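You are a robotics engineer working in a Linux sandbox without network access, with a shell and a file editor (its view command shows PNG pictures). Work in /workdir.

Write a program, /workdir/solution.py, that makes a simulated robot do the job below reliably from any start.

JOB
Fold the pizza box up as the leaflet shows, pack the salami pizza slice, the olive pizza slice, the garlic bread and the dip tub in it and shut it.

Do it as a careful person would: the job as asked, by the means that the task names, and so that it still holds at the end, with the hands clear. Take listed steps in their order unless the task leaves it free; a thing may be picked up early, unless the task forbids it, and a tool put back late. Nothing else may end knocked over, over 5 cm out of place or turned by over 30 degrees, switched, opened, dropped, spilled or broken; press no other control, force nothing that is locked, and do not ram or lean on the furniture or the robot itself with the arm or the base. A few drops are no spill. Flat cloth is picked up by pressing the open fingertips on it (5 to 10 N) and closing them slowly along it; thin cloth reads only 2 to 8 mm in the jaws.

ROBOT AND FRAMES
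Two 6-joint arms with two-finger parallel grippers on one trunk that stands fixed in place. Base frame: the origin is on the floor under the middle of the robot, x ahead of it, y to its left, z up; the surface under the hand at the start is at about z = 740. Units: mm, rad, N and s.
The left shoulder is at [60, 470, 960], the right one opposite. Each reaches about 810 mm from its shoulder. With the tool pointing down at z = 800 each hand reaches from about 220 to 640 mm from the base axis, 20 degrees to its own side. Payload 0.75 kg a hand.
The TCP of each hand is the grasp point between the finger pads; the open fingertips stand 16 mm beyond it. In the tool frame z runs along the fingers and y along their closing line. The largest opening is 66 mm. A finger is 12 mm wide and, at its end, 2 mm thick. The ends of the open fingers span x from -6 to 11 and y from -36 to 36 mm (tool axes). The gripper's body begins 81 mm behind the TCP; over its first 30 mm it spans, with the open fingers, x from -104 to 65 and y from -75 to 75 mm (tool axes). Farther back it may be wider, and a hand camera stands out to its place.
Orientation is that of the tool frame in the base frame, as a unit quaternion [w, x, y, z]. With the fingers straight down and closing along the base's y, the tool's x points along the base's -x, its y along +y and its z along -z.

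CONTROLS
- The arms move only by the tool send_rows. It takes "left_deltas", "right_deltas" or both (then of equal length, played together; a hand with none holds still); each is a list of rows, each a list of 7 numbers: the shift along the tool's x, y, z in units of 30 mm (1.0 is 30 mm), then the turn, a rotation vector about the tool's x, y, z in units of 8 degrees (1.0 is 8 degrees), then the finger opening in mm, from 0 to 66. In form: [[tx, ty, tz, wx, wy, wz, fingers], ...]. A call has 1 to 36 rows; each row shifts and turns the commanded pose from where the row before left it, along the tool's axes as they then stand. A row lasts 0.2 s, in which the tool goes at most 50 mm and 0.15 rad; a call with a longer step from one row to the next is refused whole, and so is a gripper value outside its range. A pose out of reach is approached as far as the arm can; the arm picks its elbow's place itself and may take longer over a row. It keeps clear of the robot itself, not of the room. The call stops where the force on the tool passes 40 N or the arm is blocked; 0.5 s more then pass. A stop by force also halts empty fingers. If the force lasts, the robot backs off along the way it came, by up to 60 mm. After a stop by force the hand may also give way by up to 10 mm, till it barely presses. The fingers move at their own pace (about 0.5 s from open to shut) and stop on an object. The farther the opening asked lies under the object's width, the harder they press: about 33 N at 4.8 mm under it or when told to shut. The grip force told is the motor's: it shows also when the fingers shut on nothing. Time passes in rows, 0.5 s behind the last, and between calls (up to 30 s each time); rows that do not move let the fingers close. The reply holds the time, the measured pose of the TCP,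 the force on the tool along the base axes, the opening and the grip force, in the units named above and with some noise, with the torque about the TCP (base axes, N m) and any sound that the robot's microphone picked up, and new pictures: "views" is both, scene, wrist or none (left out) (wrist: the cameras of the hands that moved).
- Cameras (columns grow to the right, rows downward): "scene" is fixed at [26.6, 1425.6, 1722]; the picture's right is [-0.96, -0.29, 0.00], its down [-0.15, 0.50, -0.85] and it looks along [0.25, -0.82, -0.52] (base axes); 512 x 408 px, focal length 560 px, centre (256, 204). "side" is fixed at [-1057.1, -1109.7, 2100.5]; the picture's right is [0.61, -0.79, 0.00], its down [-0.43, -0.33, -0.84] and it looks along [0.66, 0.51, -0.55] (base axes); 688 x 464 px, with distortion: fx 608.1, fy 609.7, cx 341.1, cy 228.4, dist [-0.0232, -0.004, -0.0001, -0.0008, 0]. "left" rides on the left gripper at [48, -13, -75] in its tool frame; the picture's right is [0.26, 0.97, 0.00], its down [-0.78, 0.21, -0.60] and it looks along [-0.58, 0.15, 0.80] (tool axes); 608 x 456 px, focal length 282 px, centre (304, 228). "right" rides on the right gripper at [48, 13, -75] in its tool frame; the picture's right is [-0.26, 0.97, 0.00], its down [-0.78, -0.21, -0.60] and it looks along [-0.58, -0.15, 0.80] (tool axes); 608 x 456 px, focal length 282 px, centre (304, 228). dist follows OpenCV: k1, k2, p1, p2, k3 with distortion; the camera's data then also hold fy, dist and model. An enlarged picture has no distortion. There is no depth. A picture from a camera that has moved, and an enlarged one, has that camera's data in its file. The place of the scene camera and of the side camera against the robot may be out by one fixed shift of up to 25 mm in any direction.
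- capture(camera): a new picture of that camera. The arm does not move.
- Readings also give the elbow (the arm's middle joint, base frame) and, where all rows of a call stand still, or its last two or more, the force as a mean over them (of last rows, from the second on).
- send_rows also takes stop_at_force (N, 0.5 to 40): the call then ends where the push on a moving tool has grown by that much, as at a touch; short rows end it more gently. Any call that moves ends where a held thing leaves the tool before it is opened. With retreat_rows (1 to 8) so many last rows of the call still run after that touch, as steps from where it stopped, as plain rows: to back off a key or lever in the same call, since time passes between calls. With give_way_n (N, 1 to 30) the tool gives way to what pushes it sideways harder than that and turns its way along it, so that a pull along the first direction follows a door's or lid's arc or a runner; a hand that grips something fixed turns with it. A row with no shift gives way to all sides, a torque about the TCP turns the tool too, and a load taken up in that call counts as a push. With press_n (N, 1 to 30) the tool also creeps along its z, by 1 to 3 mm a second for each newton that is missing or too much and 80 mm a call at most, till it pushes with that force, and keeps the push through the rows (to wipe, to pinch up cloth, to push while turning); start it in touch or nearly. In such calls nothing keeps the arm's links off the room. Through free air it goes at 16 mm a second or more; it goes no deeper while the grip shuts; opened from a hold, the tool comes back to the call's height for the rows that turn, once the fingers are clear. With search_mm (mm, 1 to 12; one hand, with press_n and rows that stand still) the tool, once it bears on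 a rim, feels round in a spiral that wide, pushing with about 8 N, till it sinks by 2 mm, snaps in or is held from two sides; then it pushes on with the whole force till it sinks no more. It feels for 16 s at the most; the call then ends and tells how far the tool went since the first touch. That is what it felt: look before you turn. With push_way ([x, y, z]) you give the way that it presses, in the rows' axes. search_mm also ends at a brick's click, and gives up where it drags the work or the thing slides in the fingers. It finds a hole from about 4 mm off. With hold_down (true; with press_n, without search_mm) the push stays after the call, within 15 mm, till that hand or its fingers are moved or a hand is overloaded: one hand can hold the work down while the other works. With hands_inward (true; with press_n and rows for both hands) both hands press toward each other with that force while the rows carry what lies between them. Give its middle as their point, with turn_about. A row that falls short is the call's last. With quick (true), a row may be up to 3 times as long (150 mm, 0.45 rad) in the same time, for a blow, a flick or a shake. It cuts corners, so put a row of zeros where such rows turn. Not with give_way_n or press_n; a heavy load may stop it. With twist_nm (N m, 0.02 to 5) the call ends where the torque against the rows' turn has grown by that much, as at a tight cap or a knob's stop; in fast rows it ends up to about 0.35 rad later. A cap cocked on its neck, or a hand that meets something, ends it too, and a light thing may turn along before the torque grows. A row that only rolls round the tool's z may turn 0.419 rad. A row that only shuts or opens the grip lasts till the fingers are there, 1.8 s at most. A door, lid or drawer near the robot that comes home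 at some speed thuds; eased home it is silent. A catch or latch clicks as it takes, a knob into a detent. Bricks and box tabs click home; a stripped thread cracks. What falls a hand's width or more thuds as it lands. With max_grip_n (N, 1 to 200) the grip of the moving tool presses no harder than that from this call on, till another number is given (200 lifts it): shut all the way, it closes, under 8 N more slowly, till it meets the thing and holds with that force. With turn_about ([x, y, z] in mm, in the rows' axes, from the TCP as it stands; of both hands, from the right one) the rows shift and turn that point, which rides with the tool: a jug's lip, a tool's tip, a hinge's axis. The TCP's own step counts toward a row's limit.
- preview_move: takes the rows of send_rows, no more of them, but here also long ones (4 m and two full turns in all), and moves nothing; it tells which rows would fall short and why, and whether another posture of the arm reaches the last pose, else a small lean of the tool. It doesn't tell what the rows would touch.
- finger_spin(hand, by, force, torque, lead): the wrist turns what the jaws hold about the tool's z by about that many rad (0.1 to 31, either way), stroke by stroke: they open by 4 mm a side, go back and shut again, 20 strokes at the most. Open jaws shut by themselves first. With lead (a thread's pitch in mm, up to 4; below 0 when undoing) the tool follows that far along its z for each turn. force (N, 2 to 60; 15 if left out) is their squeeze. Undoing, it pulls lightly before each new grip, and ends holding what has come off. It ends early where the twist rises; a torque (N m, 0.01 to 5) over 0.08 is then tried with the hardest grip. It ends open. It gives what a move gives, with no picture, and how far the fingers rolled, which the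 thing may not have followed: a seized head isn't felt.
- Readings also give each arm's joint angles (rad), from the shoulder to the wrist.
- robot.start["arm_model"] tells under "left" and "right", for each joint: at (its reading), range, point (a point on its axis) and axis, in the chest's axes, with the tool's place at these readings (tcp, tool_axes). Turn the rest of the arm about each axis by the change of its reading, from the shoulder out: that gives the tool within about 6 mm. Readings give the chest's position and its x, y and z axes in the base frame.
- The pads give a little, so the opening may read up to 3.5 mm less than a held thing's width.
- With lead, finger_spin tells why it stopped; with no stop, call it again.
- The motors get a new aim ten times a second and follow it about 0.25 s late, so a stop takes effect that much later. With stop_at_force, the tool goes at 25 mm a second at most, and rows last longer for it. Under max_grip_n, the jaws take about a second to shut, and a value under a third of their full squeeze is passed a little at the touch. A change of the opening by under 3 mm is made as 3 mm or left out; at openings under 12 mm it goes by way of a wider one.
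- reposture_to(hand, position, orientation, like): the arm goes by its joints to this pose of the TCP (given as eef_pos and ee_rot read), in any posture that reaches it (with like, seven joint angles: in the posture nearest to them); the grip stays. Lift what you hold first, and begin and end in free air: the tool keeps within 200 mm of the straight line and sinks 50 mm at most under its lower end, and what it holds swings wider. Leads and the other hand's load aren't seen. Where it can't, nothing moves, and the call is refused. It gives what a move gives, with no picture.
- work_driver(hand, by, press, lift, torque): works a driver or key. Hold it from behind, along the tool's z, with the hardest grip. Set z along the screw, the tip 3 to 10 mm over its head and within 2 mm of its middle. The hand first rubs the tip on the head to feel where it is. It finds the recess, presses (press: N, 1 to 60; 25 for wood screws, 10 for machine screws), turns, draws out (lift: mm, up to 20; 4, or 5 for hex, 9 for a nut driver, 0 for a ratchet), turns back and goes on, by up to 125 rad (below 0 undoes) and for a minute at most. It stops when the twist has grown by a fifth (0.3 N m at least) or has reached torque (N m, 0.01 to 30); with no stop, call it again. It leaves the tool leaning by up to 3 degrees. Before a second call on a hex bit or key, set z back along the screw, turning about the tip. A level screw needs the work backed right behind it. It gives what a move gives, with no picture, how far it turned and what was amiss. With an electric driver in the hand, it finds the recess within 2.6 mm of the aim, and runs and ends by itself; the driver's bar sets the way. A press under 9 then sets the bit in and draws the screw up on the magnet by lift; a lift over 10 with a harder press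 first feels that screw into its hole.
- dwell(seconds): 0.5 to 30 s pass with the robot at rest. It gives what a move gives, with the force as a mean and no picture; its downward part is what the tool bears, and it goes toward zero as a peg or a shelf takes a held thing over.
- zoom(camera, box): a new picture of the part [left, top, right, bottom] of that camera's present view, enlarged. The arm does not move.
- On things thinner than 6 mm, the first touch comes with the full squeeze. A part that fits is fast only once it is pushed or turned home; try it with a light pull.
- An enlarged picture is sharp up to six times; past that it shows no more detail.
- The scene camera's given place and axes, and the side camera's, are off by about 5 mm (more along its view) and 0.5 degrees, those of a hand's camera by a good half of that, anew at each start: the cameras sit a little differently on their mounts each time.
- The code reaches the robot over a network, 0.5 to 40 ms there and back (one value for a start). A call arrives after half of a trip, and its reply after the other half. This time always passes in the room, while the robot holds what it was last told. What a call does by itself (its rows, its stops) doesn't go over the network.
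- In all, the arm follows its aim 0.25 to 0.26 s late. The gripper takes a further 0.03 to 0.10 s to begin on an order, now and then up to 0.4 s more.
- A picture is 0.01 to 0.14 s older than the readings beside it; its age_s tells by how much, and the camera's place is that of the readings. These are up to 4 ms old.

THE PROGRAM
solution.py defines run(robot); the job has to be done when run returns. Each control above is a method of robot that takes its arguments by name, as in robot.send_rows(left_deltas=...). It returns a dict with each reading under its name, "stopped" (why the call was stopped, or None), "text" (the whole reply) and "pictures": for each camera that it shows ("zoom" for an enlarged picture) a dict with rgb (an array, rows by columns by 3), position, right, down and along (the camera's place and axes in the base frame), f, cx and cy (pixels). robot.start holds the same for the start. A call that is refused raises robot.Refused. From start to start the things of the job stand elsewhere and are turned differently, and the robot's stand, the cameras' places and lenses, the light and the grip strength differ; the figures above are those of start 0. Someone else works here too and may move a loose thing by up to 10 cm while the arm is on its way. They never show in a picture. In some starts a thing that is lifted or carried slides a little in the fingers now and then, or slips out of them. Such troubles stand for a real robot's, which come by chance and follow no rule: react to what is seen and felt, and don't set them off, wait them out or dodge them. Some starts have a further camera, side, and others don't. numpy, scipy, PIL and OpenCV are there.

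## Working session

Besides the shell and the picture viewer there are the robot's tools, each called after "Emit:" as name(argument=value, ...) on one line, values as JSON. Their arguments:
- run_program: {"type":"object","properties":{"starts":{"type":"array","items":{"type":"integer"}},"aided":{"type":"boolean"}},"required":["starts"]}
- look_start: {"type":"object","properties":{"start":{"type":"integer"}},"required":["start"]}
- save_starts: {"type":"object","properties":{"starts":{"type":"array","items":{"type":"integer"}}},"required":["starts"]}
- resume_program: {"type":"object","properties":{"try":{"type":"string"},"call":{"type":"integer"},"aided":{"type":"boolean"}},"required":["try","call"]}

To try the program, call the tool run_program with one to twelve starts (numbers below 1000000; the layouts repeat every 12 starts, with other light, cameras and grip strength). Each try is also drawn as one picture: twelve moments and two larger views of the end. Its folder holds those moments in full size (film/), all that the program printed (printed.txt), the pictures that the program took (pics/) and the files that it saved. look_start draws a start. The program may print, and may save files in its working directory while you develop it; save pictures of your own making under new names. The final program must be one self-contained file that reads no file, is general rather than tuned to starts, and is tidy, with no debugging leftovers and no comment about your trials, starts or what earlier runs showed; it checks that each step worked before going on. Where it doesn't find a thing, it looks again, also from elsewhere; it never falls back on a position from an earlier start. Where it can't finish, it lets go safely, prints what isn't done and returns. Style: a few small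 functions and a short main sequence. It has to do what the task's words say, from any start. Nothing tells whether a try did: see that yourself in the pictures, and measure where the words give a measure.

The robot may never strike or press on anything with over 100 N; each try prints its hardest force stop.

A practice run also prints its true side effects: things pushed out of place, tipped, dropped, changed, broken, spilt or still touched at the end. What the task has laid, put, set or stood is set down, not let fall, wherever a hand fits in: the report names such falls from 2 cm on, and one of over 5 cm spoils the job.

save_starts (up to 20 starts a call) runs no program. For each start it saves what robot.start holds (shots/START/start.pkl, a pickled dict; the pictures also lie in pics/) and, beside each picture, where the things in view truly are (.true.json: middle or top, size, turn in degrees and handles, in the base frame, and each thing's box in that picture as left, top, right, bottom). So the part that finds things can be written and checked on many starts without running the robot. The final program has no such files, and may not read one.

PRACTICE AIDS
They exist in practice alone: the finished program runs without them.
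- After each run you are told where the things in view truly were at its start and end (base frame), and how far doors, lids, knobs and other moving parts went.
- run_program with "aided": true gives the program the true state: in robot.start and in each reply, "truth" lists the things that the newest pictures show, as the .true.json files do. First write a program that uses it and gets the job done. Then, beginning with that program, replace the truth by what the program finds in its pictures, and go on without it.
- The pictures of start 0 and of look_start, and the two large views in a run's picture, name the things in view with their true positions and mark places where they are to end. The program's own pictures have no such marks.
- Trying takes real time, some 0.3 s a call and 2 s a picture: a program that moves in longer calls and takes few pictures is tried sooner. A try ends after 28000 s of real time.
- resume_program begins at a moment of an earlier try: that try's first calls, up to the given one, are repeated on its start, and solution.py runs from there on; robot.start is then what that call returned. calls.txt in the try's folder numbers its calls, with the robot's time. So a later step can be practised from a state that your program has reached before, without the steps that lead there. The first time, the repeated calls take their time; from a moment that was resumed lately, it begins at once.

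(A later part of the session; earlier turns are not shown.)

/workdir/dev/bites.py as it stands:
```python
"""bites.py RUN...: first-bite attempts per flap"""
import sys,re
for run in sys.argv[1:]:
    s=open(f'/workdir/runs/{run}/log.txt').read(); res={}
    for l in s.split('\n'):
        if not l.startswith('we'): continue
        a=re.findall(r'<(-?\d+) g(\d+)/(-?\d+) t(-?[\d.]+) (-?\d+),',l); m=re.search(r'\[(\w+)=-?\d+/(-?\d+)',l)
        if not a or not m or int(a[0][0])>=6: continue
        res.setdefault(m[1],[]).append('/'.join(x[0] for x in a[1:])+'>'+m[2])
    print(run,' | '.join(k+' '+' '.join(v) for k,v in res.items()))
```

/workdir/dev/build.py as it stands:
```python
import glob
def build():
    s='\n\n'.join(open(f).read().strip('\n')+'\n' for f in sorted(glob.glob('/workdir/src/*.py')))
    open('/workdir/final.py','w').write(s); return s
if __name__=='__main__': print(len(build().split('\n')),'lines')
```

```bash
cd /workdir && cat dev/bite.py dev/bite2.py dev/harness.py && cat tmp/f_fold_095.py | sed -n '/^def level/,/^def overbend/p'
```

```text
from harness import *
from itertools import cycle
sin,cos,ramp,OPEN,CARD,inv,apply=F.sin,F.cos,F.ramp,F.OPEN,F.CARD,F.inv,F.apply
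def rec(arm,fl,tag=''):
    T=inv(fl.edge)@inv(S.B)@S.E[arm.name]@arm.pose(arm.joints); p=apply(T,F.TIP-fl.way*arm.opening/2*F.Y); o=apply(T,F.TIP+fl.way*arm.opening/2*F.Y)
    a=S.ang[fl.crease]; f=np.array(S.robot.last[arm.name+'_contact_force'])@(S.B@fl.edge)[:3,:3]
    q=o-(0,0,S.z0); along=q[0]*cos(a)+(q[2]-1.5)*sin(a); up=-q[0]*sin(a)+(q[2]-1.5)*cos(a)+1.5
    out(f"<{tag}{a:.1f} g{arm.opening:.1f}/{S.robot.last[arm.name+'_grip_force']:.0f} t{np.degrees(np.arcsin(T[0,2])):.1f} i{p[0]:.0f} o{along-fl.width:.1f},{up:.1f} f{f[0]:.0f},{f[2]:.0f} b{apply(inv(S.B0@fl.edge),apply(S.B,fl.edge[:3,3]))[0]:.1f}>",end='')
    return o
def setup(arm,flap,skim=0,P=15):
    behind=OPEN-flap.width; tilt,x=-6,-behind-2
    shoulder=apply(inv(arm.box.pose@flap.edge),arm.pivots[1])
    down=flap.edge[:3,:3]@(.35*min(F.unit(shoulder[:2])[0],0),0,-1)
    def pose(x,z,tilt): return F.leaning(flap,x,z+max(0,-OPEN*sin(tilt)-CARD),tilt,OPEN)
    S.B0=S.B; S.z0=0
    arm.move(pose(5-behind,55,tilt),OPEN); arm.move(pose(5-behind,7,tilt),within=1.5)
    arm.follow([(pose(5-behind,z,tilt),OPEN) for z in ramp(7,skim,3)]+[(pose(u,skim,tilt),OPEN) for u in ramp(5-behind,x,3)])
    ok=all(arm.press([(pose(x,1,tilt),OPEN)]*2,force,down) for force in (4,8,12,P))
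    S.z0=rec(arm,flap,'land')[2]
    if ok: tilt=F.level(arm,flap,lambda t:pose(x,1,t),tilt,down)
    rec(arm,flap,'lev')
    return ok,pose,x,tilt,down
def leave(arm,flap,pose):
    behind=OPEN-flap.width
    tilt=np.degrees(np.arcsin(arm.aim[:3,2]@flap.edge[:3,0]))
    arm.follow([(pose(-behind-12,12,tilt),OPEN)]*2,max_grip_n=200); arm.move(pose(-behind,75,tilt/2))
def wake(robot,state,verbose=0):
    left,right=begin(robot,state,verbose)
    for a in (left,right): a.read(robot.start); a.start_afresh()
    S.robot.last=robot.start; note(S.robot.dwell(seconds=.5))
    left.box.pose=F.laid_flat(inv(S.E['right'])@S.B)
    return left,right
def setup2(arm,flap,P=20,past=4,OPEN=66):
    behind=OPEN-flap.width; tilt,x=-6,7-behind
    shoulder=apply(inv(arm.box.pose@flap.edge),arm.pivots[1])
    down=flap.edge[:3,:3]@(.35*min(F.unit(shoulder[:2])[0],0),0,-1)
    def pose(x,z,tilt): return F.leaning(flap,x,z+max(0,-OPEN*sin(tilt)-CARD),tilt,OPEN)
    S.B0=S.B; S.z0=0
    arm.move(pose(x,55,tilt),OPEN); arm.move(pose(x,5,tilt),within=1.5)
    ok=all(arm.press([(pose(x,1,tilt),OPEN)]*2,force,down) for force in (4,8))
    S.z0=rec(arm,flap,'land')[2]
    for n in range(12):
        outer=apply(inv(flap.edge)@arm.at,F.TIP+flap.way*OPEN/2*F.Y)[0]
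        if not ok or outer<flap.width-past: break
        x-=4; ok=arm.press([(pose(x,1,tilt),OPEN)]*2,8,down)
    rec(arm,flap,f'in{n} ')
    ok=ok and all(arm.press([(pose(x,1,tilt),OPEN)]*2,force,down) for force in (12,P))
    if ok: tilt=level(arm,flap,lambda t:pose(x,1,t),tilt,down,P,OPEN)
    rec(arm,flap,'lev')
    return ok,pose,x,tilt,down
def level(arm, flap, pose, tilt, down,P,OPEN=66):
    def feel():
        arm.press([(pose(tilt), OPEN)] * 2, P, down)
        inner, outer = apply(arm.pose(arm.joints), F.TIP + np.outer((-1, 1), flap.way * OPEN / 2 * F.Y))[:, 2]
        heights.append(outer)
        return inner - outer
    heights = []
    step = feel()
    while tilt < 3 and (step > CARD or heights[-1] < min(heights[-4:]) + .4):
        tilt += .7
        step = feel()
    table = min(heights[-4:])
    while tilt > -8 and step < CARD + .2 and heights[-1] > table + .25:
        tilt -= .6
        step = feel()
    return tilt
from bite import *
def attempt(arm,flap0,force=15,squeeze=14,push=10,yaw=0,roll=0,extra=0,top=11,shut=54,dt=1.3,rows=1,hold=0,OPEN=66,cap=False):
    flap=flap0._replace(edge=flap0.edge@F.turn(F.Z,yaw,(flap0.width,0,0))@F.turn(F.X,roll))
    behind=OPEN-flap.width; tilt,x=-6,5-behind
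    shoulder=apply(inv(arm.box.pose@flap.edge),arm.pivots[1])
    down=flap.edge[:3,:3]@(.35*min(F.unit(shoulder[:2])[0],0),0,-1)
    def pose(x,z,tilt): return F.leaning(flap,x,z+max(0,-OPEN*sin(tilt)-CARD),tilt,OPEN)
    def press(tilt,force=force): return arm.press([(pose(x,1,tilt),OPEN)]*2,force,down)
    S.B0=S.B; S.z0=0
    
    arm.move(pose(x,55,tilt),OPEN); arm.move(pose(x,7,tilt),within=1.5)
    arm.follow([(pose(x,z,tilt),OPEN) for z in ramp(7,1,3)])
    bears=press(tilt,4) and press(tilt,8); n=0
    while bears and F.fingertips(arm,flap)[1,0]-(66-OPEN)/2>flap.width-1.5 and x>-behind-30:
        x-=3; n+=1; bears=press(tilt,8)
    bears=bears and press(tilt,12) and press(tilt,15)
    if not bears: out('stop',n,end=' ')
    best=-1
    if bears:
        F.OPEN=OPEN; tilt=F.level(arm,flap,lambda t:press(t,15),tilt)+extra; F.OPEN=66; bears=all(press(tilt,p) for p in ramp(15,force,3)); S.z0=rec(arm,flap0,f'n{n} ')[2]
        bears=bears and arm.press([(pose(x,1,tilt),30 if cap else shut)]*3,force,down,max_grip_n=squeeze); rec(arm,flap0)
    if bears:
        g=arm.opening; res=[]
        for k in range(int(22/dt/rows)):
            ok=arm.press([(pose(x-min(push,(2*j+2)*dt/1.3),1,tilt+dt*(j+1)),30 if cap else max(flap.width+6,g-3-int((j+1)*dt/1.3)//3*3)) for j in range(k*rows,k*rows+rows)],force,flap.edge[:3,:3]@(-.2,0,-1))
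            a=S.ang[flap.crease]; res.append(f"{a:.0f}/{S.robot.last[arm.name+'_grip_force']:.0f}/{F.norm(S.robot.last[arm.name+'_contact_force']):.0f}"+'!'*(not ok))
            if a>best: best=a
            if not ok or a>top or a<best-2 or k>3 and best<2: break
        out(' '.join(res),end=' '); rec(arm,flap0)
        if hold: arm.wait(hold); rec(arm,flap0)
    x,tilt=F.fingertips(arm,flap)[0,0],np.degrees(np.arcsin(arm.aim[:3,2]@flap.edge[:3,0]))
    arm.press([(pose(x,1,tilt),arm.gap)]*4,3)
    arm.follow([(pose(x,12,tilt),OPEN)]*2,max_grip_n=200); arm.move(pose(x,60,0))
    out(f'=> {best:.0f} rest {S.ang[flap.crease]:.1f}',where(S.B),end='')
    arm.box.pose=F.laid_flat(inv(S.E[arm.name])@S.B)
    return best

def bench(right,flap,place,variants,stop=17):
    F.carry(right,*place); F.hover(right,F.leaning(flap,-25,100,0))
    for k in variants:
        out('\n',k,end=' ')
        for _ in range(2):
            best=attempt(right,flap,**({'top':14.5}|k))
            if best>=0: break
        if best>stop: break
        if F.norm(S.B[:2,3]-place)>30:
            F.carry(right,*place); F.hover(right,F.leaning(flap,-25,100,0))
"""dev: runs final.py's steps with logging against the truth, saves/restores state"""
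import sys,pickle,time,types,traceback,numpy as np
sys.path.insert(0,'/workdir/dev')
from build import build
from exp import boxframe,Logged
from steps import NAMES
F=types.ModuleType('final'); sys.modules['final']=F
SRC=build(); exec(compile(SRC.replace('    return pose if score >','    spot.score = score; return pose if score >'),'/workdir/final.py','exec'),F.__dict__)
np.set_printoptions(precision=1,suppress=True,linewidth=170)
REN={'top':'wall top','inner':'inner wall','flap':'lid flap'}
S=types.SimpleNamespace(B=None,ang={},E={},log=[],robot=None,things={},verbose=1,shots=0)
def short(n): return ''.join(w[0] for w in n.split())+('' if ' ' in n else n[1:3])
def out(*a,end='\n'):
    if S.robot is None: return print(*a,end=end)
    with open('log.txt','a') as f: print(*a,end=end,file=f)
def note(r):
    if r.get('truth'):
        S.B=boxframe(r,S.B)
        for t in r['truth']:
            if 'now' in t: n=NAMES[t['name'][10:]]; S.ang[REN.get(n,n)]=t['now']
            else: S.things[t['name']]=t
class Spy(Logged):
    def __getattr__(s,k):
        f=getattr(s._r,k)
        def g(**kw):
            r=f(**kw); s.n+=1; note(r)
            if k=='capture' and kw['camera'] in ('left','right'): S.shots+=1; S.pos=r['pictures'][kw['camera']]['position']
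            if k=='capture' and S.verbose>5:
                from kin import reading
                h=kw['camera']; out('creep',F.six(F.inv(reading(s.last,h))@F.camera_frame(r['pictures'][h])@F.inv(F.inv(reading(s.start,h))@F.camera_frame(s.start['pictures'][h]))).round(2)*10,end=' ')
            if k!='capture': s.last=r
            odd=[l[:70] for l in r['text'].split('\n') if not l.startswith(('t:','left_','right_','chest','left joints','right joints','stops so far','picture','Picture')) and l.strip()]
            if odd and k!='capture' and S.verbose: out(f' >>{s.n}',odd[:2],end=' ')
            return r
        return g
def wrap(name,after):
    f=getattr(F,name)
    def g(*a,**k):
        r=f(*a,**k); after(r,*a,**k); return r
    setattr(F,name,g)
def where(B): return f'({B[0,3]:.0f},{B[1,3]:.0f},{np.degrees(np.arctan2(B[1,0],B[0,0]))%360:.0f})'
def after_locate(r,view,box,options,*a,**k):
    if S.robot is None: return
    S.fit=r; S.log.append(dict(call=S.robot.n,shot=S.shots-1,pos=S.pos,camera=view.camera,guess=box,options=options,a=a,k=k,fit=r,B=S.B,ang=dict(S.ang)))
    if r is None: out(f' NOFIT@{S.robot.n}',end=' ')
def after_survey(r,arm,*a,**k):
    if S.B is not None: S.E[arm.name]=S.B@F.inv(arm.box.pose)
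    if S.verbose>1: out(arm.name,'cal',arm.errors,arm.mount[:3,3],where(arm.box.pose),S.B is not None and where(S.B))
def after_sight(r,arm,options=({},),*a,**k):
    if not r: return
    txt=' '.join(f'{short(c)}={arm.box.angles[c]:.0f}'+(f'/{S.ang.get(c,0):.0f}' if S.B is not None else '') for c in options[0])
    if S.B is not None and arm.name in S.E:
        p=F.apply(arm.at,F.TIP)*(1,1,0); e=F.apply(F.inv(S.B)@S.E[arm.name]@arm.box.pose,p)-p
        if S.verbose>1 or np.abs(e).max()>4: txt+=' e'+','.join(f'{x:.0f}' for x in e)
    if S.verbose>1 or S.fit.misses>.15*S.fit.hits: txt+=f' h{S.fit.hits}-{S.fit.misses}'
    if txt and S.verbose: out(f'[{txt.strip()}]',end=' ')
wrap('locate',after_locate); wrap('survey',after_survey); wrap('sight',after_sight)
def watch(name):
    f=getattr(F,name)
    def g(arm,flap,*a,**k):
        S.flap=flap; S.first=True
        if S.verbose>1: out('\n'+name[:2],end=' ')
        if name=='wedge' and a[0]!=15: out(f'P{a[0]}',end=' ')
        try: return f(arm,flap,*a,**k)
        finally: S.flap=None
    setattr(F,name,g)
S.flap=None; watch('wedge'); watch('overbend')
def spy_follow(arm,path,**k):
    ok=follow0(arm,path,**k); fl=S.flap
    if fl and S.verbose>1 and S.B is not None and (('max_grip_n' in k or len(path)==8) and ('press_n' in k or path[-1][1]==0) or S.verbose>2 and 'press_n' in k):
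        T=F.inv(fl.edge)@F.inv(S.B)@S.E[arm.name]@arm.pose(arm.joints); p=F.apply(T,F.TIP-fl.way*arm.opening/2*F.Y); o=F.apply(T,F.TIP+fl.way*arm.opening/2*F.Y)
        out(f"<{S.ang[fl.crease]:.0f} g{arm.opening:.0f}/{S.robot.last[arm.name+'_grip_force']:.0f} t{np.degrees(np.arcsin(T[0,2])):.1f} {p[0]:.0f},{p[2]:.1f} o{o[2]:.1f} f{F.norm(S.robot.last[arm.name+'_contact_force']):.0f}>",end='')
    return ok
follow0=F.Arm.follow; F.Arm.follow=spy_follow
def state(): return ' '.join(f'{short(n)}={v:.0f}' for n,v in S.ang.items() if abs(v)>2)
def tell(name,names=None):
    def after(r,*a,**k):
        if S.verbose: out(f"\n{name}@{S.robot.n}",'' if r is None else r,where(S.B) if S.B is not None else '',' '.join(f'{S.ang.get(n,0):.0f}' for n in names or ()),end=' ')
    wrap(name,after)
FR=['front','wall top','inner wall','near side','far side','near front ear','far front ear']
tell('roll_over',FR); tell('click_home',FR); tell('turn_ear',[n for n in F.PANELS if 'ear' in n.split()]); tell('lift_back',['back','lid'])
def rel(name):
    t=S.things.get(name)
    if not t or S.B is None: return ''
    p=F.apply(F.inv(S.B),t['centre']); return f"({p[0]:.0f},{p[1]:.0f},{t['centre'][2]-740-t['size'][2]/2:.0f} y{(t['yaw']-np.degrees(np.arctan2(S.B[1,0],S.B[0,0]))+180)%360-180:.0f} t{t['tilt']})"
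def after_plan(r,arm,lying,food,*a):
    S.food=food.name
    if r is None: out('NOPLAN',food.name[:3],end=' '); return
    st,e,_,g=r; S.plan=f"l{np.degrees(np.arctan2(g[1,1],g[0,1])):.0f} p{np.degrees(np.arcsin(g[2,0])):.0f} r{np.degrees(np.arcsin(g[2,1])):.0f} to({e[0,3]:.0f},{e[1,3]:.0f} y{F.six(e)[5]:.0f})"
wrap('plan',after_plan)
wrap('take',lambda r,arm,e,pose,w: out(f"\n{S.food[:3]}@{S.robot.n} {S.plan} {r} g{arm.opening:.0f}/{S.robot.last['left_grip_force']:.0f}",end=' '))
wrap('bring',lambda r,arm,poses,w: (w and r) or out(f"bring {r} g{arm.opening:.0f}",rel(S.food) if w else f"{S.ang.get('back',0):.0f}+{S.ang.get('lid',0):.0f} {where(S.B) if S.B is not None else ''}",end=' '))
S.spots={}
wrap('spot',lambda r,view,food,*a: S.spots.__setitem__(food.name,(F.spot.score,0 if r is None else (r[2,3]-740)/100)))
def after_inspect(r,arm,lying,food,pose):
    p=lying.get(food.name); q=None if p is None else F.inv(arm.box.pose)@p
    if S.verbose<2 and r and abs(q[:2,3]).max()>100 and S.spots[food.name][0]>.7: return
    out("[%.0f%+.0f"%tuple(100*np.array(S.spots[food.name])),'none' if p is None else f'{q[0,3]:.0f},{q[1,3]:.0f}',rel(food.name)*bool(not r or abs(q[:2,3]).max()<100 or S.verbose>1)+']',end=' ')
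wrap('inspect',after_inspect)
S.food=''
def save(tag,left,right):
    for a in (left,right): a.robot=None
    pickle.dump((left,right,S.B,S.ang,S.E,S.things,S.robot.n),open(f'{tag}.pkl','wb'))
    for a in (left,right): a.robot=S.robot
    out(f'\n== {tag} @{S.robot.n}',where(S.B) if S.B is not None else where(left.box.pose),' '.join(f'{short(n)}={v:.0f}' for n,v in S.ang.items() if abs(v)>2))
def begin(robot,state=None,verbose=1):
    S.verbose=verbose; open('final_used.py','w').write(SRC)
    if state:
        left,right,S.B,S.ang,S.E,S.things,n=pickle.load(open('/workdir/runs/'+state,'rb')); S.robot=left.robot=right.robot=Spy(robot,n)
    else:
        S.robot=Spy(robot); box=F.SimpleNamespace(pose=F.on_table(400,-130),angles=dict.fromkeys(F.PANELS,0.))
        left,right=F.Arm(S.robot,'left',box),F.Arm(S.robot,'right',box)
    note(robot.start); return left,right
def go(robot,first=0,last=99,state=None,verbose=1,then=None):
    left,right=begin(robot,state,verbose); t=time.time()
    try:
        for k,(name,step) in list(enumerate(F.STEPS))[first:last+1]:
            step(left,right); save(f's{k}',left,right)
        if then: then(left,right)
        print('DONE')
    except F.NotDone as e: out('\nNOT DONE:',e); print('NOT DONE',S.robot.n,e); save('fail',left,right)
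    except Exception: out(traceback.format_exc()[-1500:]); print(traceback.format_exc()[-400:])
    finally:
        pickle.dump(S.log,open('log.pkl','wb')); print(f'{time.time()-t:.0f}s')
move0=F.Arm.move
def spy_move(arm,pose,gap=None,within=8):
    ok=move0(arm,pose,gap,within)
    if not ok and S.verbose:
        e=F.apply(arm.at,F.TIP)-F.apply(pose,F.TIP)
        if F.norm(e)>(3.5 if S.verbose>1 else max(5,within+1)): out(f"MISS@{S.robot.n}",','.join(f'{x:.0f}' for x in e),'f'+','.join(f'{x:.0f}' for x in S.robot.last[arm.name+'_contact_force']),end=' ')
    return ok
F.Arm.move=spy_move
def level(arm, flap, pose, tilt, down):
    """Rocks the pressing hand till one fingertip bears on the card and the other on the table; gives that tilt."""
    def feel():
        arm.press([(pose(tilt), OPEN)] * 2, 15, down)
        inner, outer = apply(arm.pose(arm.joints), TIP + np.outer((-1, 1), flap.way * OPEN / 2 * Y))[:, 2]
        heights.append(outer)
        return inner - outer

    heights = []
    step = feel()
    while tilt < 3 and (step > CARD or heights[-1] < min(heights[-4:]) + .4):
        tilt += .7
        step = feel()
    table = min(heights[-4:])
    while tilt > -8 and step < CARD + .2 and heights[-1] > table + .25:
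        tilt -= .6
        step = feel()
    return tilt


def wedge(arm, flap, skim):
    """Raises a low flap: one fingertip pins the card behind the crease while the other lifts the flap's edge.

    The outer fingertip comes up to that edge `skim` mm over the table.
    """
    angle = arm.box.angles[flap.crease]
    flat, behind = angle < 6, OPEN - flap.width * cos(angle)
    tilt, x = (-6, -behind - 2) if flat else (0, -behind + 2)
    keep = min(6, OPEN - 9 - flap.width)
    shoulder = apply(inv(arm.box.pose @ flap.edge), arm.pivots[1])
    down = flap.edge[:3, :3] @ (.35 * min(unit(shoulder[:2])[0], 0), 0, -1)     # a pressing arm tends to stretch

    def pose(x, z, tilt):
        return leaning(flap, x, z + max(0, -OPEN * sin(tilt) - CARD), tilt, OPEN)

    def least_gap(tilt):
        """The opening that keeps the inner fingertip out of the crease."""
        lift = max(0, flap.width * sin(angle) - 6) + keep * sin(max(tilt, 0))
        return np.sqrt(flap.width ** 2 - lift ** 2) + keep * cos(tilt)

    arm.move(pose(5 - behind, 55, tilt), OPEN)
    arm.move(pose(5 - behind, 7, tilt), within=1.5)
    arm.follow([(pose(5 - behind, z, tilt), OPEN) for z in ramp(7, skim, 3)]
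               + [(pose(u, skim, tilt), OPEN) for u in ramp(5 - behind, x, 3)])
    bears = all(arm.press([(pose(x, 1, tilt), OPEN)] * 2, force, down) for force in (4, 8, 12, 15))
    if bears and flat:
        tilt = level(arm, flap, lambda t: pose(x, 1, t), tilt, down)
    if bears and arm.press([(pose(x, 1, tilt), least_gap(0))] * 3, 15, down, max_grip_n=9):
        tilts = np.r_[ramp(tilt, 10, 8), ramp(10, 22 if flat else 30, 8)]
        gaps = [max(least_gap(t), flat * (arm.opening - 3 - (k + 1) // 3 * 3)) for k, t in enumerate(tilts)]
        path = [(pose(x - min(10, 2 * k + 2), 1, t), gaps[k]) for k, t in enumerate(tilts)]
        way = flap.edge[:3, :3] @ (-.2, 0, -1)
        if all(arm.press(part, 15, way, max_grip_n=14 if flat else 9) for part in (path[:8], path[8:])):
            arm.wait(3)
    tilt = np.degrees(np.arcsin(arm.aim[:3, 2] @ flap.edge[:3, 0]))
    arm.follow([(pose(-behind - 12, 12, tilt), OPEN)] * 2, max_grip_n=200)
    arm.move(pose(-behind, 75, tilt / 2))


def overbend(arm, flap, most):
```

```bash
cd /workdir && ls runs | tail -30; cat src/e_look.py
```

```text
095_start111
096_start107
097_start107
098_start107
099_start9
100_start107
101_start107
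102_start107
103_start107
104_start107
104_start20
104_start202
104_start203
104_start204
104_start205
104_start206
104_start207
104_start208
104_start209
104_start21
104_start9
105_start209
106_start209
107_start209
108_start204
109_start204
110_start204
111_start204
112_start204
113_start204
# ---------------------------------------------------------------- knowing where the box and the hands are

ERROR_SPREAD = np.array([1, .4, .4, 2, 2, 3, 4, 4, 3, .2, .2, .2, .4, .4, .4, .3, .3, .3])
ANY_ANGLE = (0, 15, 30, 45, 60, 75, 90, 105)


def camera_place(view, mount):
    """Where the camera sits on the hand, from the sharp corners of the two open fingertips in its picture."""
    rays, corners = [], [(7, OPEN / 2, 16), (7, -OPEN / 2, 16)]
    for corner in corners:
        edges = corner + np.array([(0, 0, 0), (-10, 0, 0), (3, 4 * np.sign(corner[1]), -10)])
        tip, *beside = view.project(apply(inv(mount), edges))
        window = tip + np.stack(np.meshgrid(*[np.arange(-28, 28, .25)] * 2), -1)
        red = view.sample(view.rgb[..., 0], window)
        _, patches = cv2.connectedComponents(np.uint8(red < np.percentile(red, (5, 80)) @ (.55, .45)))
        finger = window[patches == np.bincount(patches[patches > 0]).argmax()]
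        pixel = finger[(finger @ unit(tip - beside).sum(0)).argmax()]
        rays.append(mount[:3, :3] @ unit([*(pixel - view.centre), view.f]))
    across = [np.eye(3) - np.outer(ray, ray) for ray in rays]
    return np.linalg.solve(sum(across), sum(A @ corner for A, corner in zip(across, corners)))


def calibrate(arm, sightings):
    """Finds the errors of the arm's readings, and the box's place, that best explain several sightings of it."""
    data, guess = [], arm.box.pose
    for joints, view, fit in sightings:
        seen = inv(view.camera) @ fit.box
        wobble = np.array([six(inv(seen) @ nudge(d) @ seen) for d in np.diag([.4, .4, .4, .1, .1, .1])])
        data.append((joints, seen, np.linalg.cholesky(inv(inv(fit.weight + np.eye(6) / 100) + wobble.T @ wobble))))

    def misfit(x):
        arm.errors, arm.box.pose = x[:18] * ERROR_SPREAD, guess @ shift(*x[18:20]) @ turn(Z, x[20])
        return np.concatenate([x[:18]] + [six(inv(arm.camera(q) @ seen) @ arm.box.pose) @ W for q, seen, W in data])

    misfit(least_squares(misfit, np.r_[arm.errors / ERROR_SPREAD, 0, 0, 0], loss='soft_l1', f_scale=3).x)
    arm.target = arm.pose(arm.aimed)


def laid_flat(pose):
    return on_table(*pose[:2, 3], np.degrees(np.arctan2(pose[1, 0], pose[0, 0])))


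def visit(arm, x, y, height, heading, lean=(0, 0)):
    """Takes the open hand to a place over the table, in the robot's frame, with its camera facing `heading`."""
    pose = tool((x, y, TABLE + height), (*lean, -1), np.array([-sin(heading), cos(heading), 0]))
    arm.rise(min(height, 110))
    arm.travel(inv(arm.box.pose) @ pose, OPEN)


def survey(arm, views, enough, reach=80, swing=10):
    """Visits places to look at the flat blank from, till `enough` of them have shown it."""
    sightings, places = [], []
    for place in views:
        visit(arm, *place)
        view = arm.look()
        fit = locate(view, arm.box.pose, [arm.box.angles], reach, swing, sure=False)
        if fit:
            places.append(camera_place(view, arm.mount))
            sightings.append((arm.joints, view, fit))
            arm.box.pose, arm.mount[:3, 3] = laid_flat(fit.box), np.median(places, 0)
            calibrate(arm, sightings)
        if len(sightings) == enough:
            return
    if len(sightings) < enough / 2:
        raise NotDone('the blank was not found')


def sight(arm, options=({},), reach=40, swing=8):
    """Looks for the box near where it was, notes its pose and the creases that were in doubt, and tells if it could."""
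    box = arm.box
    fit = locate(arm.look(), laid_flat(box.pose), [box.angles | option for option in options], reach, swing)
    if fit:
        box.pose = fit.box
        box.angles |= {crease: fit.angles[crease] for crease in options[0]}
    return fit is not None


def find_box(arm, options=({},)):
    """Looks for the box from high up, from one place after another."""
    x, y = arm.box.pose[:2, 3]
    views = {'right': [(x - 90, y - 60, 260, 0), (x - 40, y - 160, 240, 50), (x - 90, y - 20, 200, -50)],
             'left': [(x - 30, max(y + 200, 40), 220, -90), (x - 80, max(y + 160, 40), 260, -40)]}
    for (reach, swing), view in product(((130, 30), (230, 60)), views[arm.name]):
        visit(arm, *view)
        if sight(arm, options, reach, swing):
            return
    raise NotDone('the box was lost from sight')


def hover(arm, pose, options=({},), reach=40, swing=8):
    """Takes the hand to a pose over the box and makes sure of the box from there, if need be from higher up."""
    for again in (False, True, True):
        arm.rise(min(apply(pose, TIP)[2], 80))
        arm.travel(pose, OPEN)
        if not sight(arm, options, reach, swing):
            if again:
                return
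            find_box(arm, options)
        if norm(apply(arm.aim, TIP) - apply(pose, TIP)) < 30:
            return
    arm.travel(pose)
```

```bash
cd /workdir && for r in 111 112 113; do echo == $r; cut -c1-900 runs/${r}_start204/log.txt | tail -12; done; python3 dev/bites.py 104_start204 104_start206 104_start20 | cut -c1-700
```

```text
== 111

 {'cap': True, 'dt': 0.8, 'squeeze': 4, 'push': 0} => -1 rest 0.3 (388,20,180)<n4 0.2 g65.9/0 t-2.6 i-25 o-0.0,-3.6 f10,20 b-7.4><0.3 g65.7/3 t-2.6 i-25 o-0.2,-0.2 f9,18 b-7.6>1/3 2/3 3/3 4/3 6/3 6/2 6/2 1/1 <0.9 g47.5/1 t2.9 i-25 o-18.5,5.2 f3,16 b-5.1>=> 6 rest 0.9 (398,22,181)
 {'cap': True, 'dt': 0.8, 'squeeze': 8, 'push': 0} <n4 0.6 g65.9/0 t-2.5 i-26 o-0.7,-3.7 f3,21 b-11.9><0.7 g65.5/7 t-2.5 i-26 o-1.0,-0.3 f6,17 b-11.9>1/8 3/7 4/7 5/7 6/6 8/7 8/6 9/7 0/1 <0.4 g52.6/1 t3.9 i-26 o-13.8,6.5 f4,20 b-10.9>=> 9 rest 0.5 (411,26,183)
 {'cap': True, 'dt': 0.8, 'squeeze': 8, 'push': 10} <n3 0.4 g65.9/0 t-2.7 i-26 o-0.4,-3.6 f2,21 b-8.4><0.4 g64.0/6 t-2.7 i-23 o-0.2,-0.4 f3,16 b-8.4>1/6 2/6 4/6 5/6 6/5 7/5 8/5 10/6 11/6 0/0 <0.1 g61.0/0 t4.8 i-24 o-3.4,8.1 f12,17 b-15.2>=> 11 rest 0.5 (430,28,183)
 {'cap': True, 'dt': 0.8, 'force': 20, 'squeeze': 18, 'push': 0} <n3 0.3 g65.9/0 t-2.7 i-26 o-0.5,-3.7 f4,24 b-9.2><0.3 g62.1/16 t-2.7 i-22 o-0.6,-0.0 f6,22 b-10.4>1/16 2/16 3/15 4/15 6/15 7/15 8/16 9/16 10/17 12/16 13/16 14/16 0/0 <0.1 g54.7/0 t7.0 i-21 o-7.3,9.7 f11,24 b-10.4>=> 14 rest 0.4 (401,24,182)
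 {'cap': True, 'dt': 0.8, 'force': 20, 'squeeze': 18, 'push': 10} <n5 0.3 g65.9/1 t-2.6 i-26 o-1.3,-3.4 f8,26 b-10.4><0.4 g64.6/16 t-2.5 i-25 o-1.5,-0.2 f8,22 b-10.6>1/15 2/15 3/15 5/15 6/15 7/14 9/17 10/16 11/16 12/16 14/14 14/15 0/0 <0.1 g57.2/0 t7.1 i-24 o-7.8,10.1 f12,22 b-18.5>=> 14 rest 0.6 (421,29,182)
 {'cap': True, 'dt': 0.8, 'force': 25, 'squeeze': 23, 'push': 4} => -1 rest 0.6 (422,29,183)=> -1 rest 0.5 (423,29,183)
== 112

 {'cap': True, 'dt': 0.8, 'force': 18, 'squeeze': 15, 'push': 6, 'top': 16, 'roll': 15} <n5 0.1 g65.9/0 t-2.8 i-25 o-0.2,-2.4 f2,24 b-7.7><0.3 g39.3/13 t-3.2 i0 o-1.2,-0.0 f7,17 b-19.9>1/13 1/13 2/14 3/13 4/14 5/13 5/13 6/14 7/15 7/14 8/14 9/14 10/14 10/13 11/14 11/13 12/13 0/0 <0.1 g32.5/0 t10.5 i2 o-7.2,8.5 f11,19 b-25.4>=> 12 rest 0.3 (417,19,182)
 {'cap': True, 'dt': 0.8, 'force': 18, 'squeeze': 15, 'push': 6, 'top': 16, 'roll': -15} <n3 0.3 g65.7/0 t-3.6 i-25 o-0.7,-1.4 f-1,28 b-15.1><0.4 g59.7/13 t-3.3 i-20 o-1.4,-0.2 f4,20 b-15.1>1/14 2/13 4/13 6/14 7/14 7/13 8/13 9/14 9/13 10/13 0/2 <0.3 g37.4/2 t5.2 i-19 o-22.0,6.4 f3,19 b-12.0>=> 10 rest 0.4 (428,19,185)
 {'cap': True, 'dt': 0.8, 'force': 18, 'squeeze': 15, 'push': 6, 'top': 16, 'roll': 30} <n5 0.4 g65.9/0 t-3.8 i-22 o2.9,-1.3 f-0,23 b-13.5><0.4 g47.1/13 t-3.6 i-7 o-1.1,-0.2 f9,23 b-15.9>0/13 1/14 2/14 3/14 4/13 4/14 5/13 6/13 7/13 8/13 8/13 9/12 10/13 10/13 11/14 11/14 0/0 <0.1 g32.5/0 t7.9 i5 o-4.0,8.0 f4,3 b-28.3>=> 11 rest 0.4 (477,19,184)
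 {'cap': True, 'dt': 0.8, 'force': 18, 'squeeze': 15, 'push': 6, 'top': 16, 'roll': -30} <n3 0.4 g65.9/0 t-4.2 i-26 o-1.0,-0.1 f2,31 b-12.0><0.6 g63.6/2 t-4.4 i-22 o1.1,0.1 f1,1 b-14.7>=> -1 rest 0.1 (405,15,185)<n3 0.2 g65.9/0 t-4.8 i-24 o0.7,0.4 f-2,20 b-15.2><0.4 g51.5/13 t-3.8 i-12 o-0.8,-0.2 f7,23 b-14.8>1/13 2/14 2/14 3/13 4/13 5/13 6/13 6/13 7/12 7/14 8/13 9/14 9/14 0/0 <0.4 g30.6/0 t5.1 i-11 o-21.3,5.8 f8,18 b-18.3>=> 9 rest 0.5 (414,9,191)
 {'cap': True, 'dt': 0.8, 'force': 18, 'squeeze': 15, 'push': 6, 'top': 16, 'yaw': 5, 'roll': 3} <n4 0.4 g65.9/1 t-2.6 i-25 o-0.1,-3.5 f6,22 b-10.2><0.6 g64.4/13 t-2.5 i-24 o-0.7,-0.3 f11,19 b-10.2>1/13 3/14 4/14 5/14 6/14 7/13 9/13 10/13 11/14 10/14 0/0 <0.5 g40.5/0 t4.8 i-23 o-23.4,6.3 f-2,15 b-13.3>=> 11 rest 0.7 (431,17,192)
 {'cap': True, 'dt': 0.8, 'force': 18, 'squeeze': 15, 'push': 6, 'top': 16, 'extra': 2} <n6 1.1 g65.9/0 t-1.6 i-26 o-0.6,-2.5 f13,16 b-14.2><1.2 g65.4/14 t-1.4 i-26 o-1.0,-0.7 f11,17 b-14.2>3/14 4/13 5/14 7/13 8/13 9/14 10/14 12/13 0/2 <0.4 g44.6/2 t5.2 i-25 o-20.9,5.7 f7,15 b-14.1>=> 12 rest 0.6 (448,22,193)
== 113

 {'cap': True, 'dt': 1, 'top': 16.5, 'force': 24, 'squeeze': 21, 'push': 6} <n5 0.2 g65.9/0 t-2.6 i-26 o-0.7,-3.4 f12,32 b-6.1><0.2 g65.2/18 t-2.6 i-25 o-0.2,-0.4 f11,28 b-7.6>1/17/32 2/17/34 4/16/37 6/16/35 8/16/38 9/16/37 11/15/38 12/22/37 14/22/38 15/21/36 17/21/37 <16.7 g63.8/21 t7.5 i-25 o-1.3,-0.3 f19,30 b-13.5>=> 17 rest 1.3 (427,25,180)
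 {'cap': True, 'dt': 1, 'top': 16.5, 'force': 27, 'squeeze': 24, 'push': 6} <n4 1.5 g65.9/0 t-2.6 i-26 o-1.2,-4.4 f9,34 b-8.0><1.6 g65.7/0 t-2.8 i-24 o0.9,-0.8 f2,-0 b-10.4>=> -1 rest 3.1 (447,28,182)<n6 3.0 g65.9/1 t-2.7 i-26 o-1.1,-5.5 f4,34 b-13.2><2.8 g60.6/20 t-2.7 i-21 o-1.2,-2.0 f8,29 b-15.0>3/19/35 5/20/37 6/18/39 7/19/39 3/1/8! <2.7 g60.6/1 t0.7 i-20 o-0.1,2.4 f-6,-2 b-23.4>=> 7 rest 0.8 (483,35,186)
 {'cap': True, 'dt': 1, 'top': 16.5, 'force': 24, 'squeeze': 26, 'push': 6} <n6 1.7 g65.9/0 t-2.6 i-26 o-0.9,-4.8 f6,31 b-11.3><2.0 g56.4/28 t-2.7 i-17 o-1.8,-1.0 f9,28 b-14.1>5/28/34 6/22/35 7/22/36 8/22/36 9/21/39 10/21/37 11/21/39 12/28/36 13/27/37 14/27/36 15/28/38 16/27/35 17/28/38 <17.0 g37.4/28 t10.0 i1 o-2.0,-1.8 f21,29 b-27.3>=> 17 rest 2.9 (443,35,183)
 {'cap': True, 'dt': 1, 'top': 16.5, 'force': 30, 'squeeze': 27, 'push': 4} <n3 3.7 g65.9/0 t-2.9 i-26 o-0.8,-6.1 f4,36 b-9.9><4.8 g48.1/6 t-3.2 i-3 o4.2,-2.8 f2,-3 b-21.8>=> -1 rest 3.9 (440,19,184)<n5 4.5 g65.9/0 t-2.8 i-26 o-1.7,-6.3 f5,38 b-10.4><5.0 g61.4/0 t-3.0 i-13 o6.9,-3.7 f0,-0 b-22.0>=> -1 rest 4.6 (464,25,186)
104_start204 fs 21/36>16 | ns 14/0>0 14/2>2 18/34>15 | wt 11/22>7 | nw 1/1>1 1/1>1 >1 0/0>1 1/1>1 0/0>1 0/0>0 0/0>0 1/1>1 0/0>1 1/1>1 0/0>1 0/0>0 0>0 0/0>1 0/0>1 >1 0/0>0 >0 0/0>1 >1 0/0>0 0/0>1 0/0>1 0/0>1 0/0>0 0/0>0 1/1>1 0/0>0 0/0>0 0/0>1 1/1>1 0/0>1 1/1>1 0/0>1 0/0>0 0/0>0 0/0>1 0/0>1 0/0>0 0/0>1 0/0>0 0/0>0
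104_start206 fs 20/36>16 | ns 16/31>12 | wt 10/18>5 15/32>13 | nw 0/0>0 0/0>0 0/0>0 0/0>0 0/0>0 0>0 0/0>0 1/1>1 >0 >1 0/0>0 0/0>1 0/0>0 1/1>1 >0 1/1>1 0/0>1 0/0>0 0/0>0 0/0>1 0/0>0 0/0>0 0/0>1 0/0>0 1>1 0/0>0 1/1>1 0/0>0 0/0>0 1/1>1 >1 0/0>1 1/1>1 16/7>7 | fw 25/38>18 | lf 20/4>4
104_start20 fs 20/34>15 | ns 1/1>1 15/30>12 | wt 10/20>6 | nw 1/1>1 0/0>0 0/0>1 1/1>1 >0 1/1>1 0/0>0 0/0>0 18/5>5 | fw 0/0>0 0/0>0 0/0>1 0/0>0 1/1>1 25/9>9 | lf 16/33>14
```

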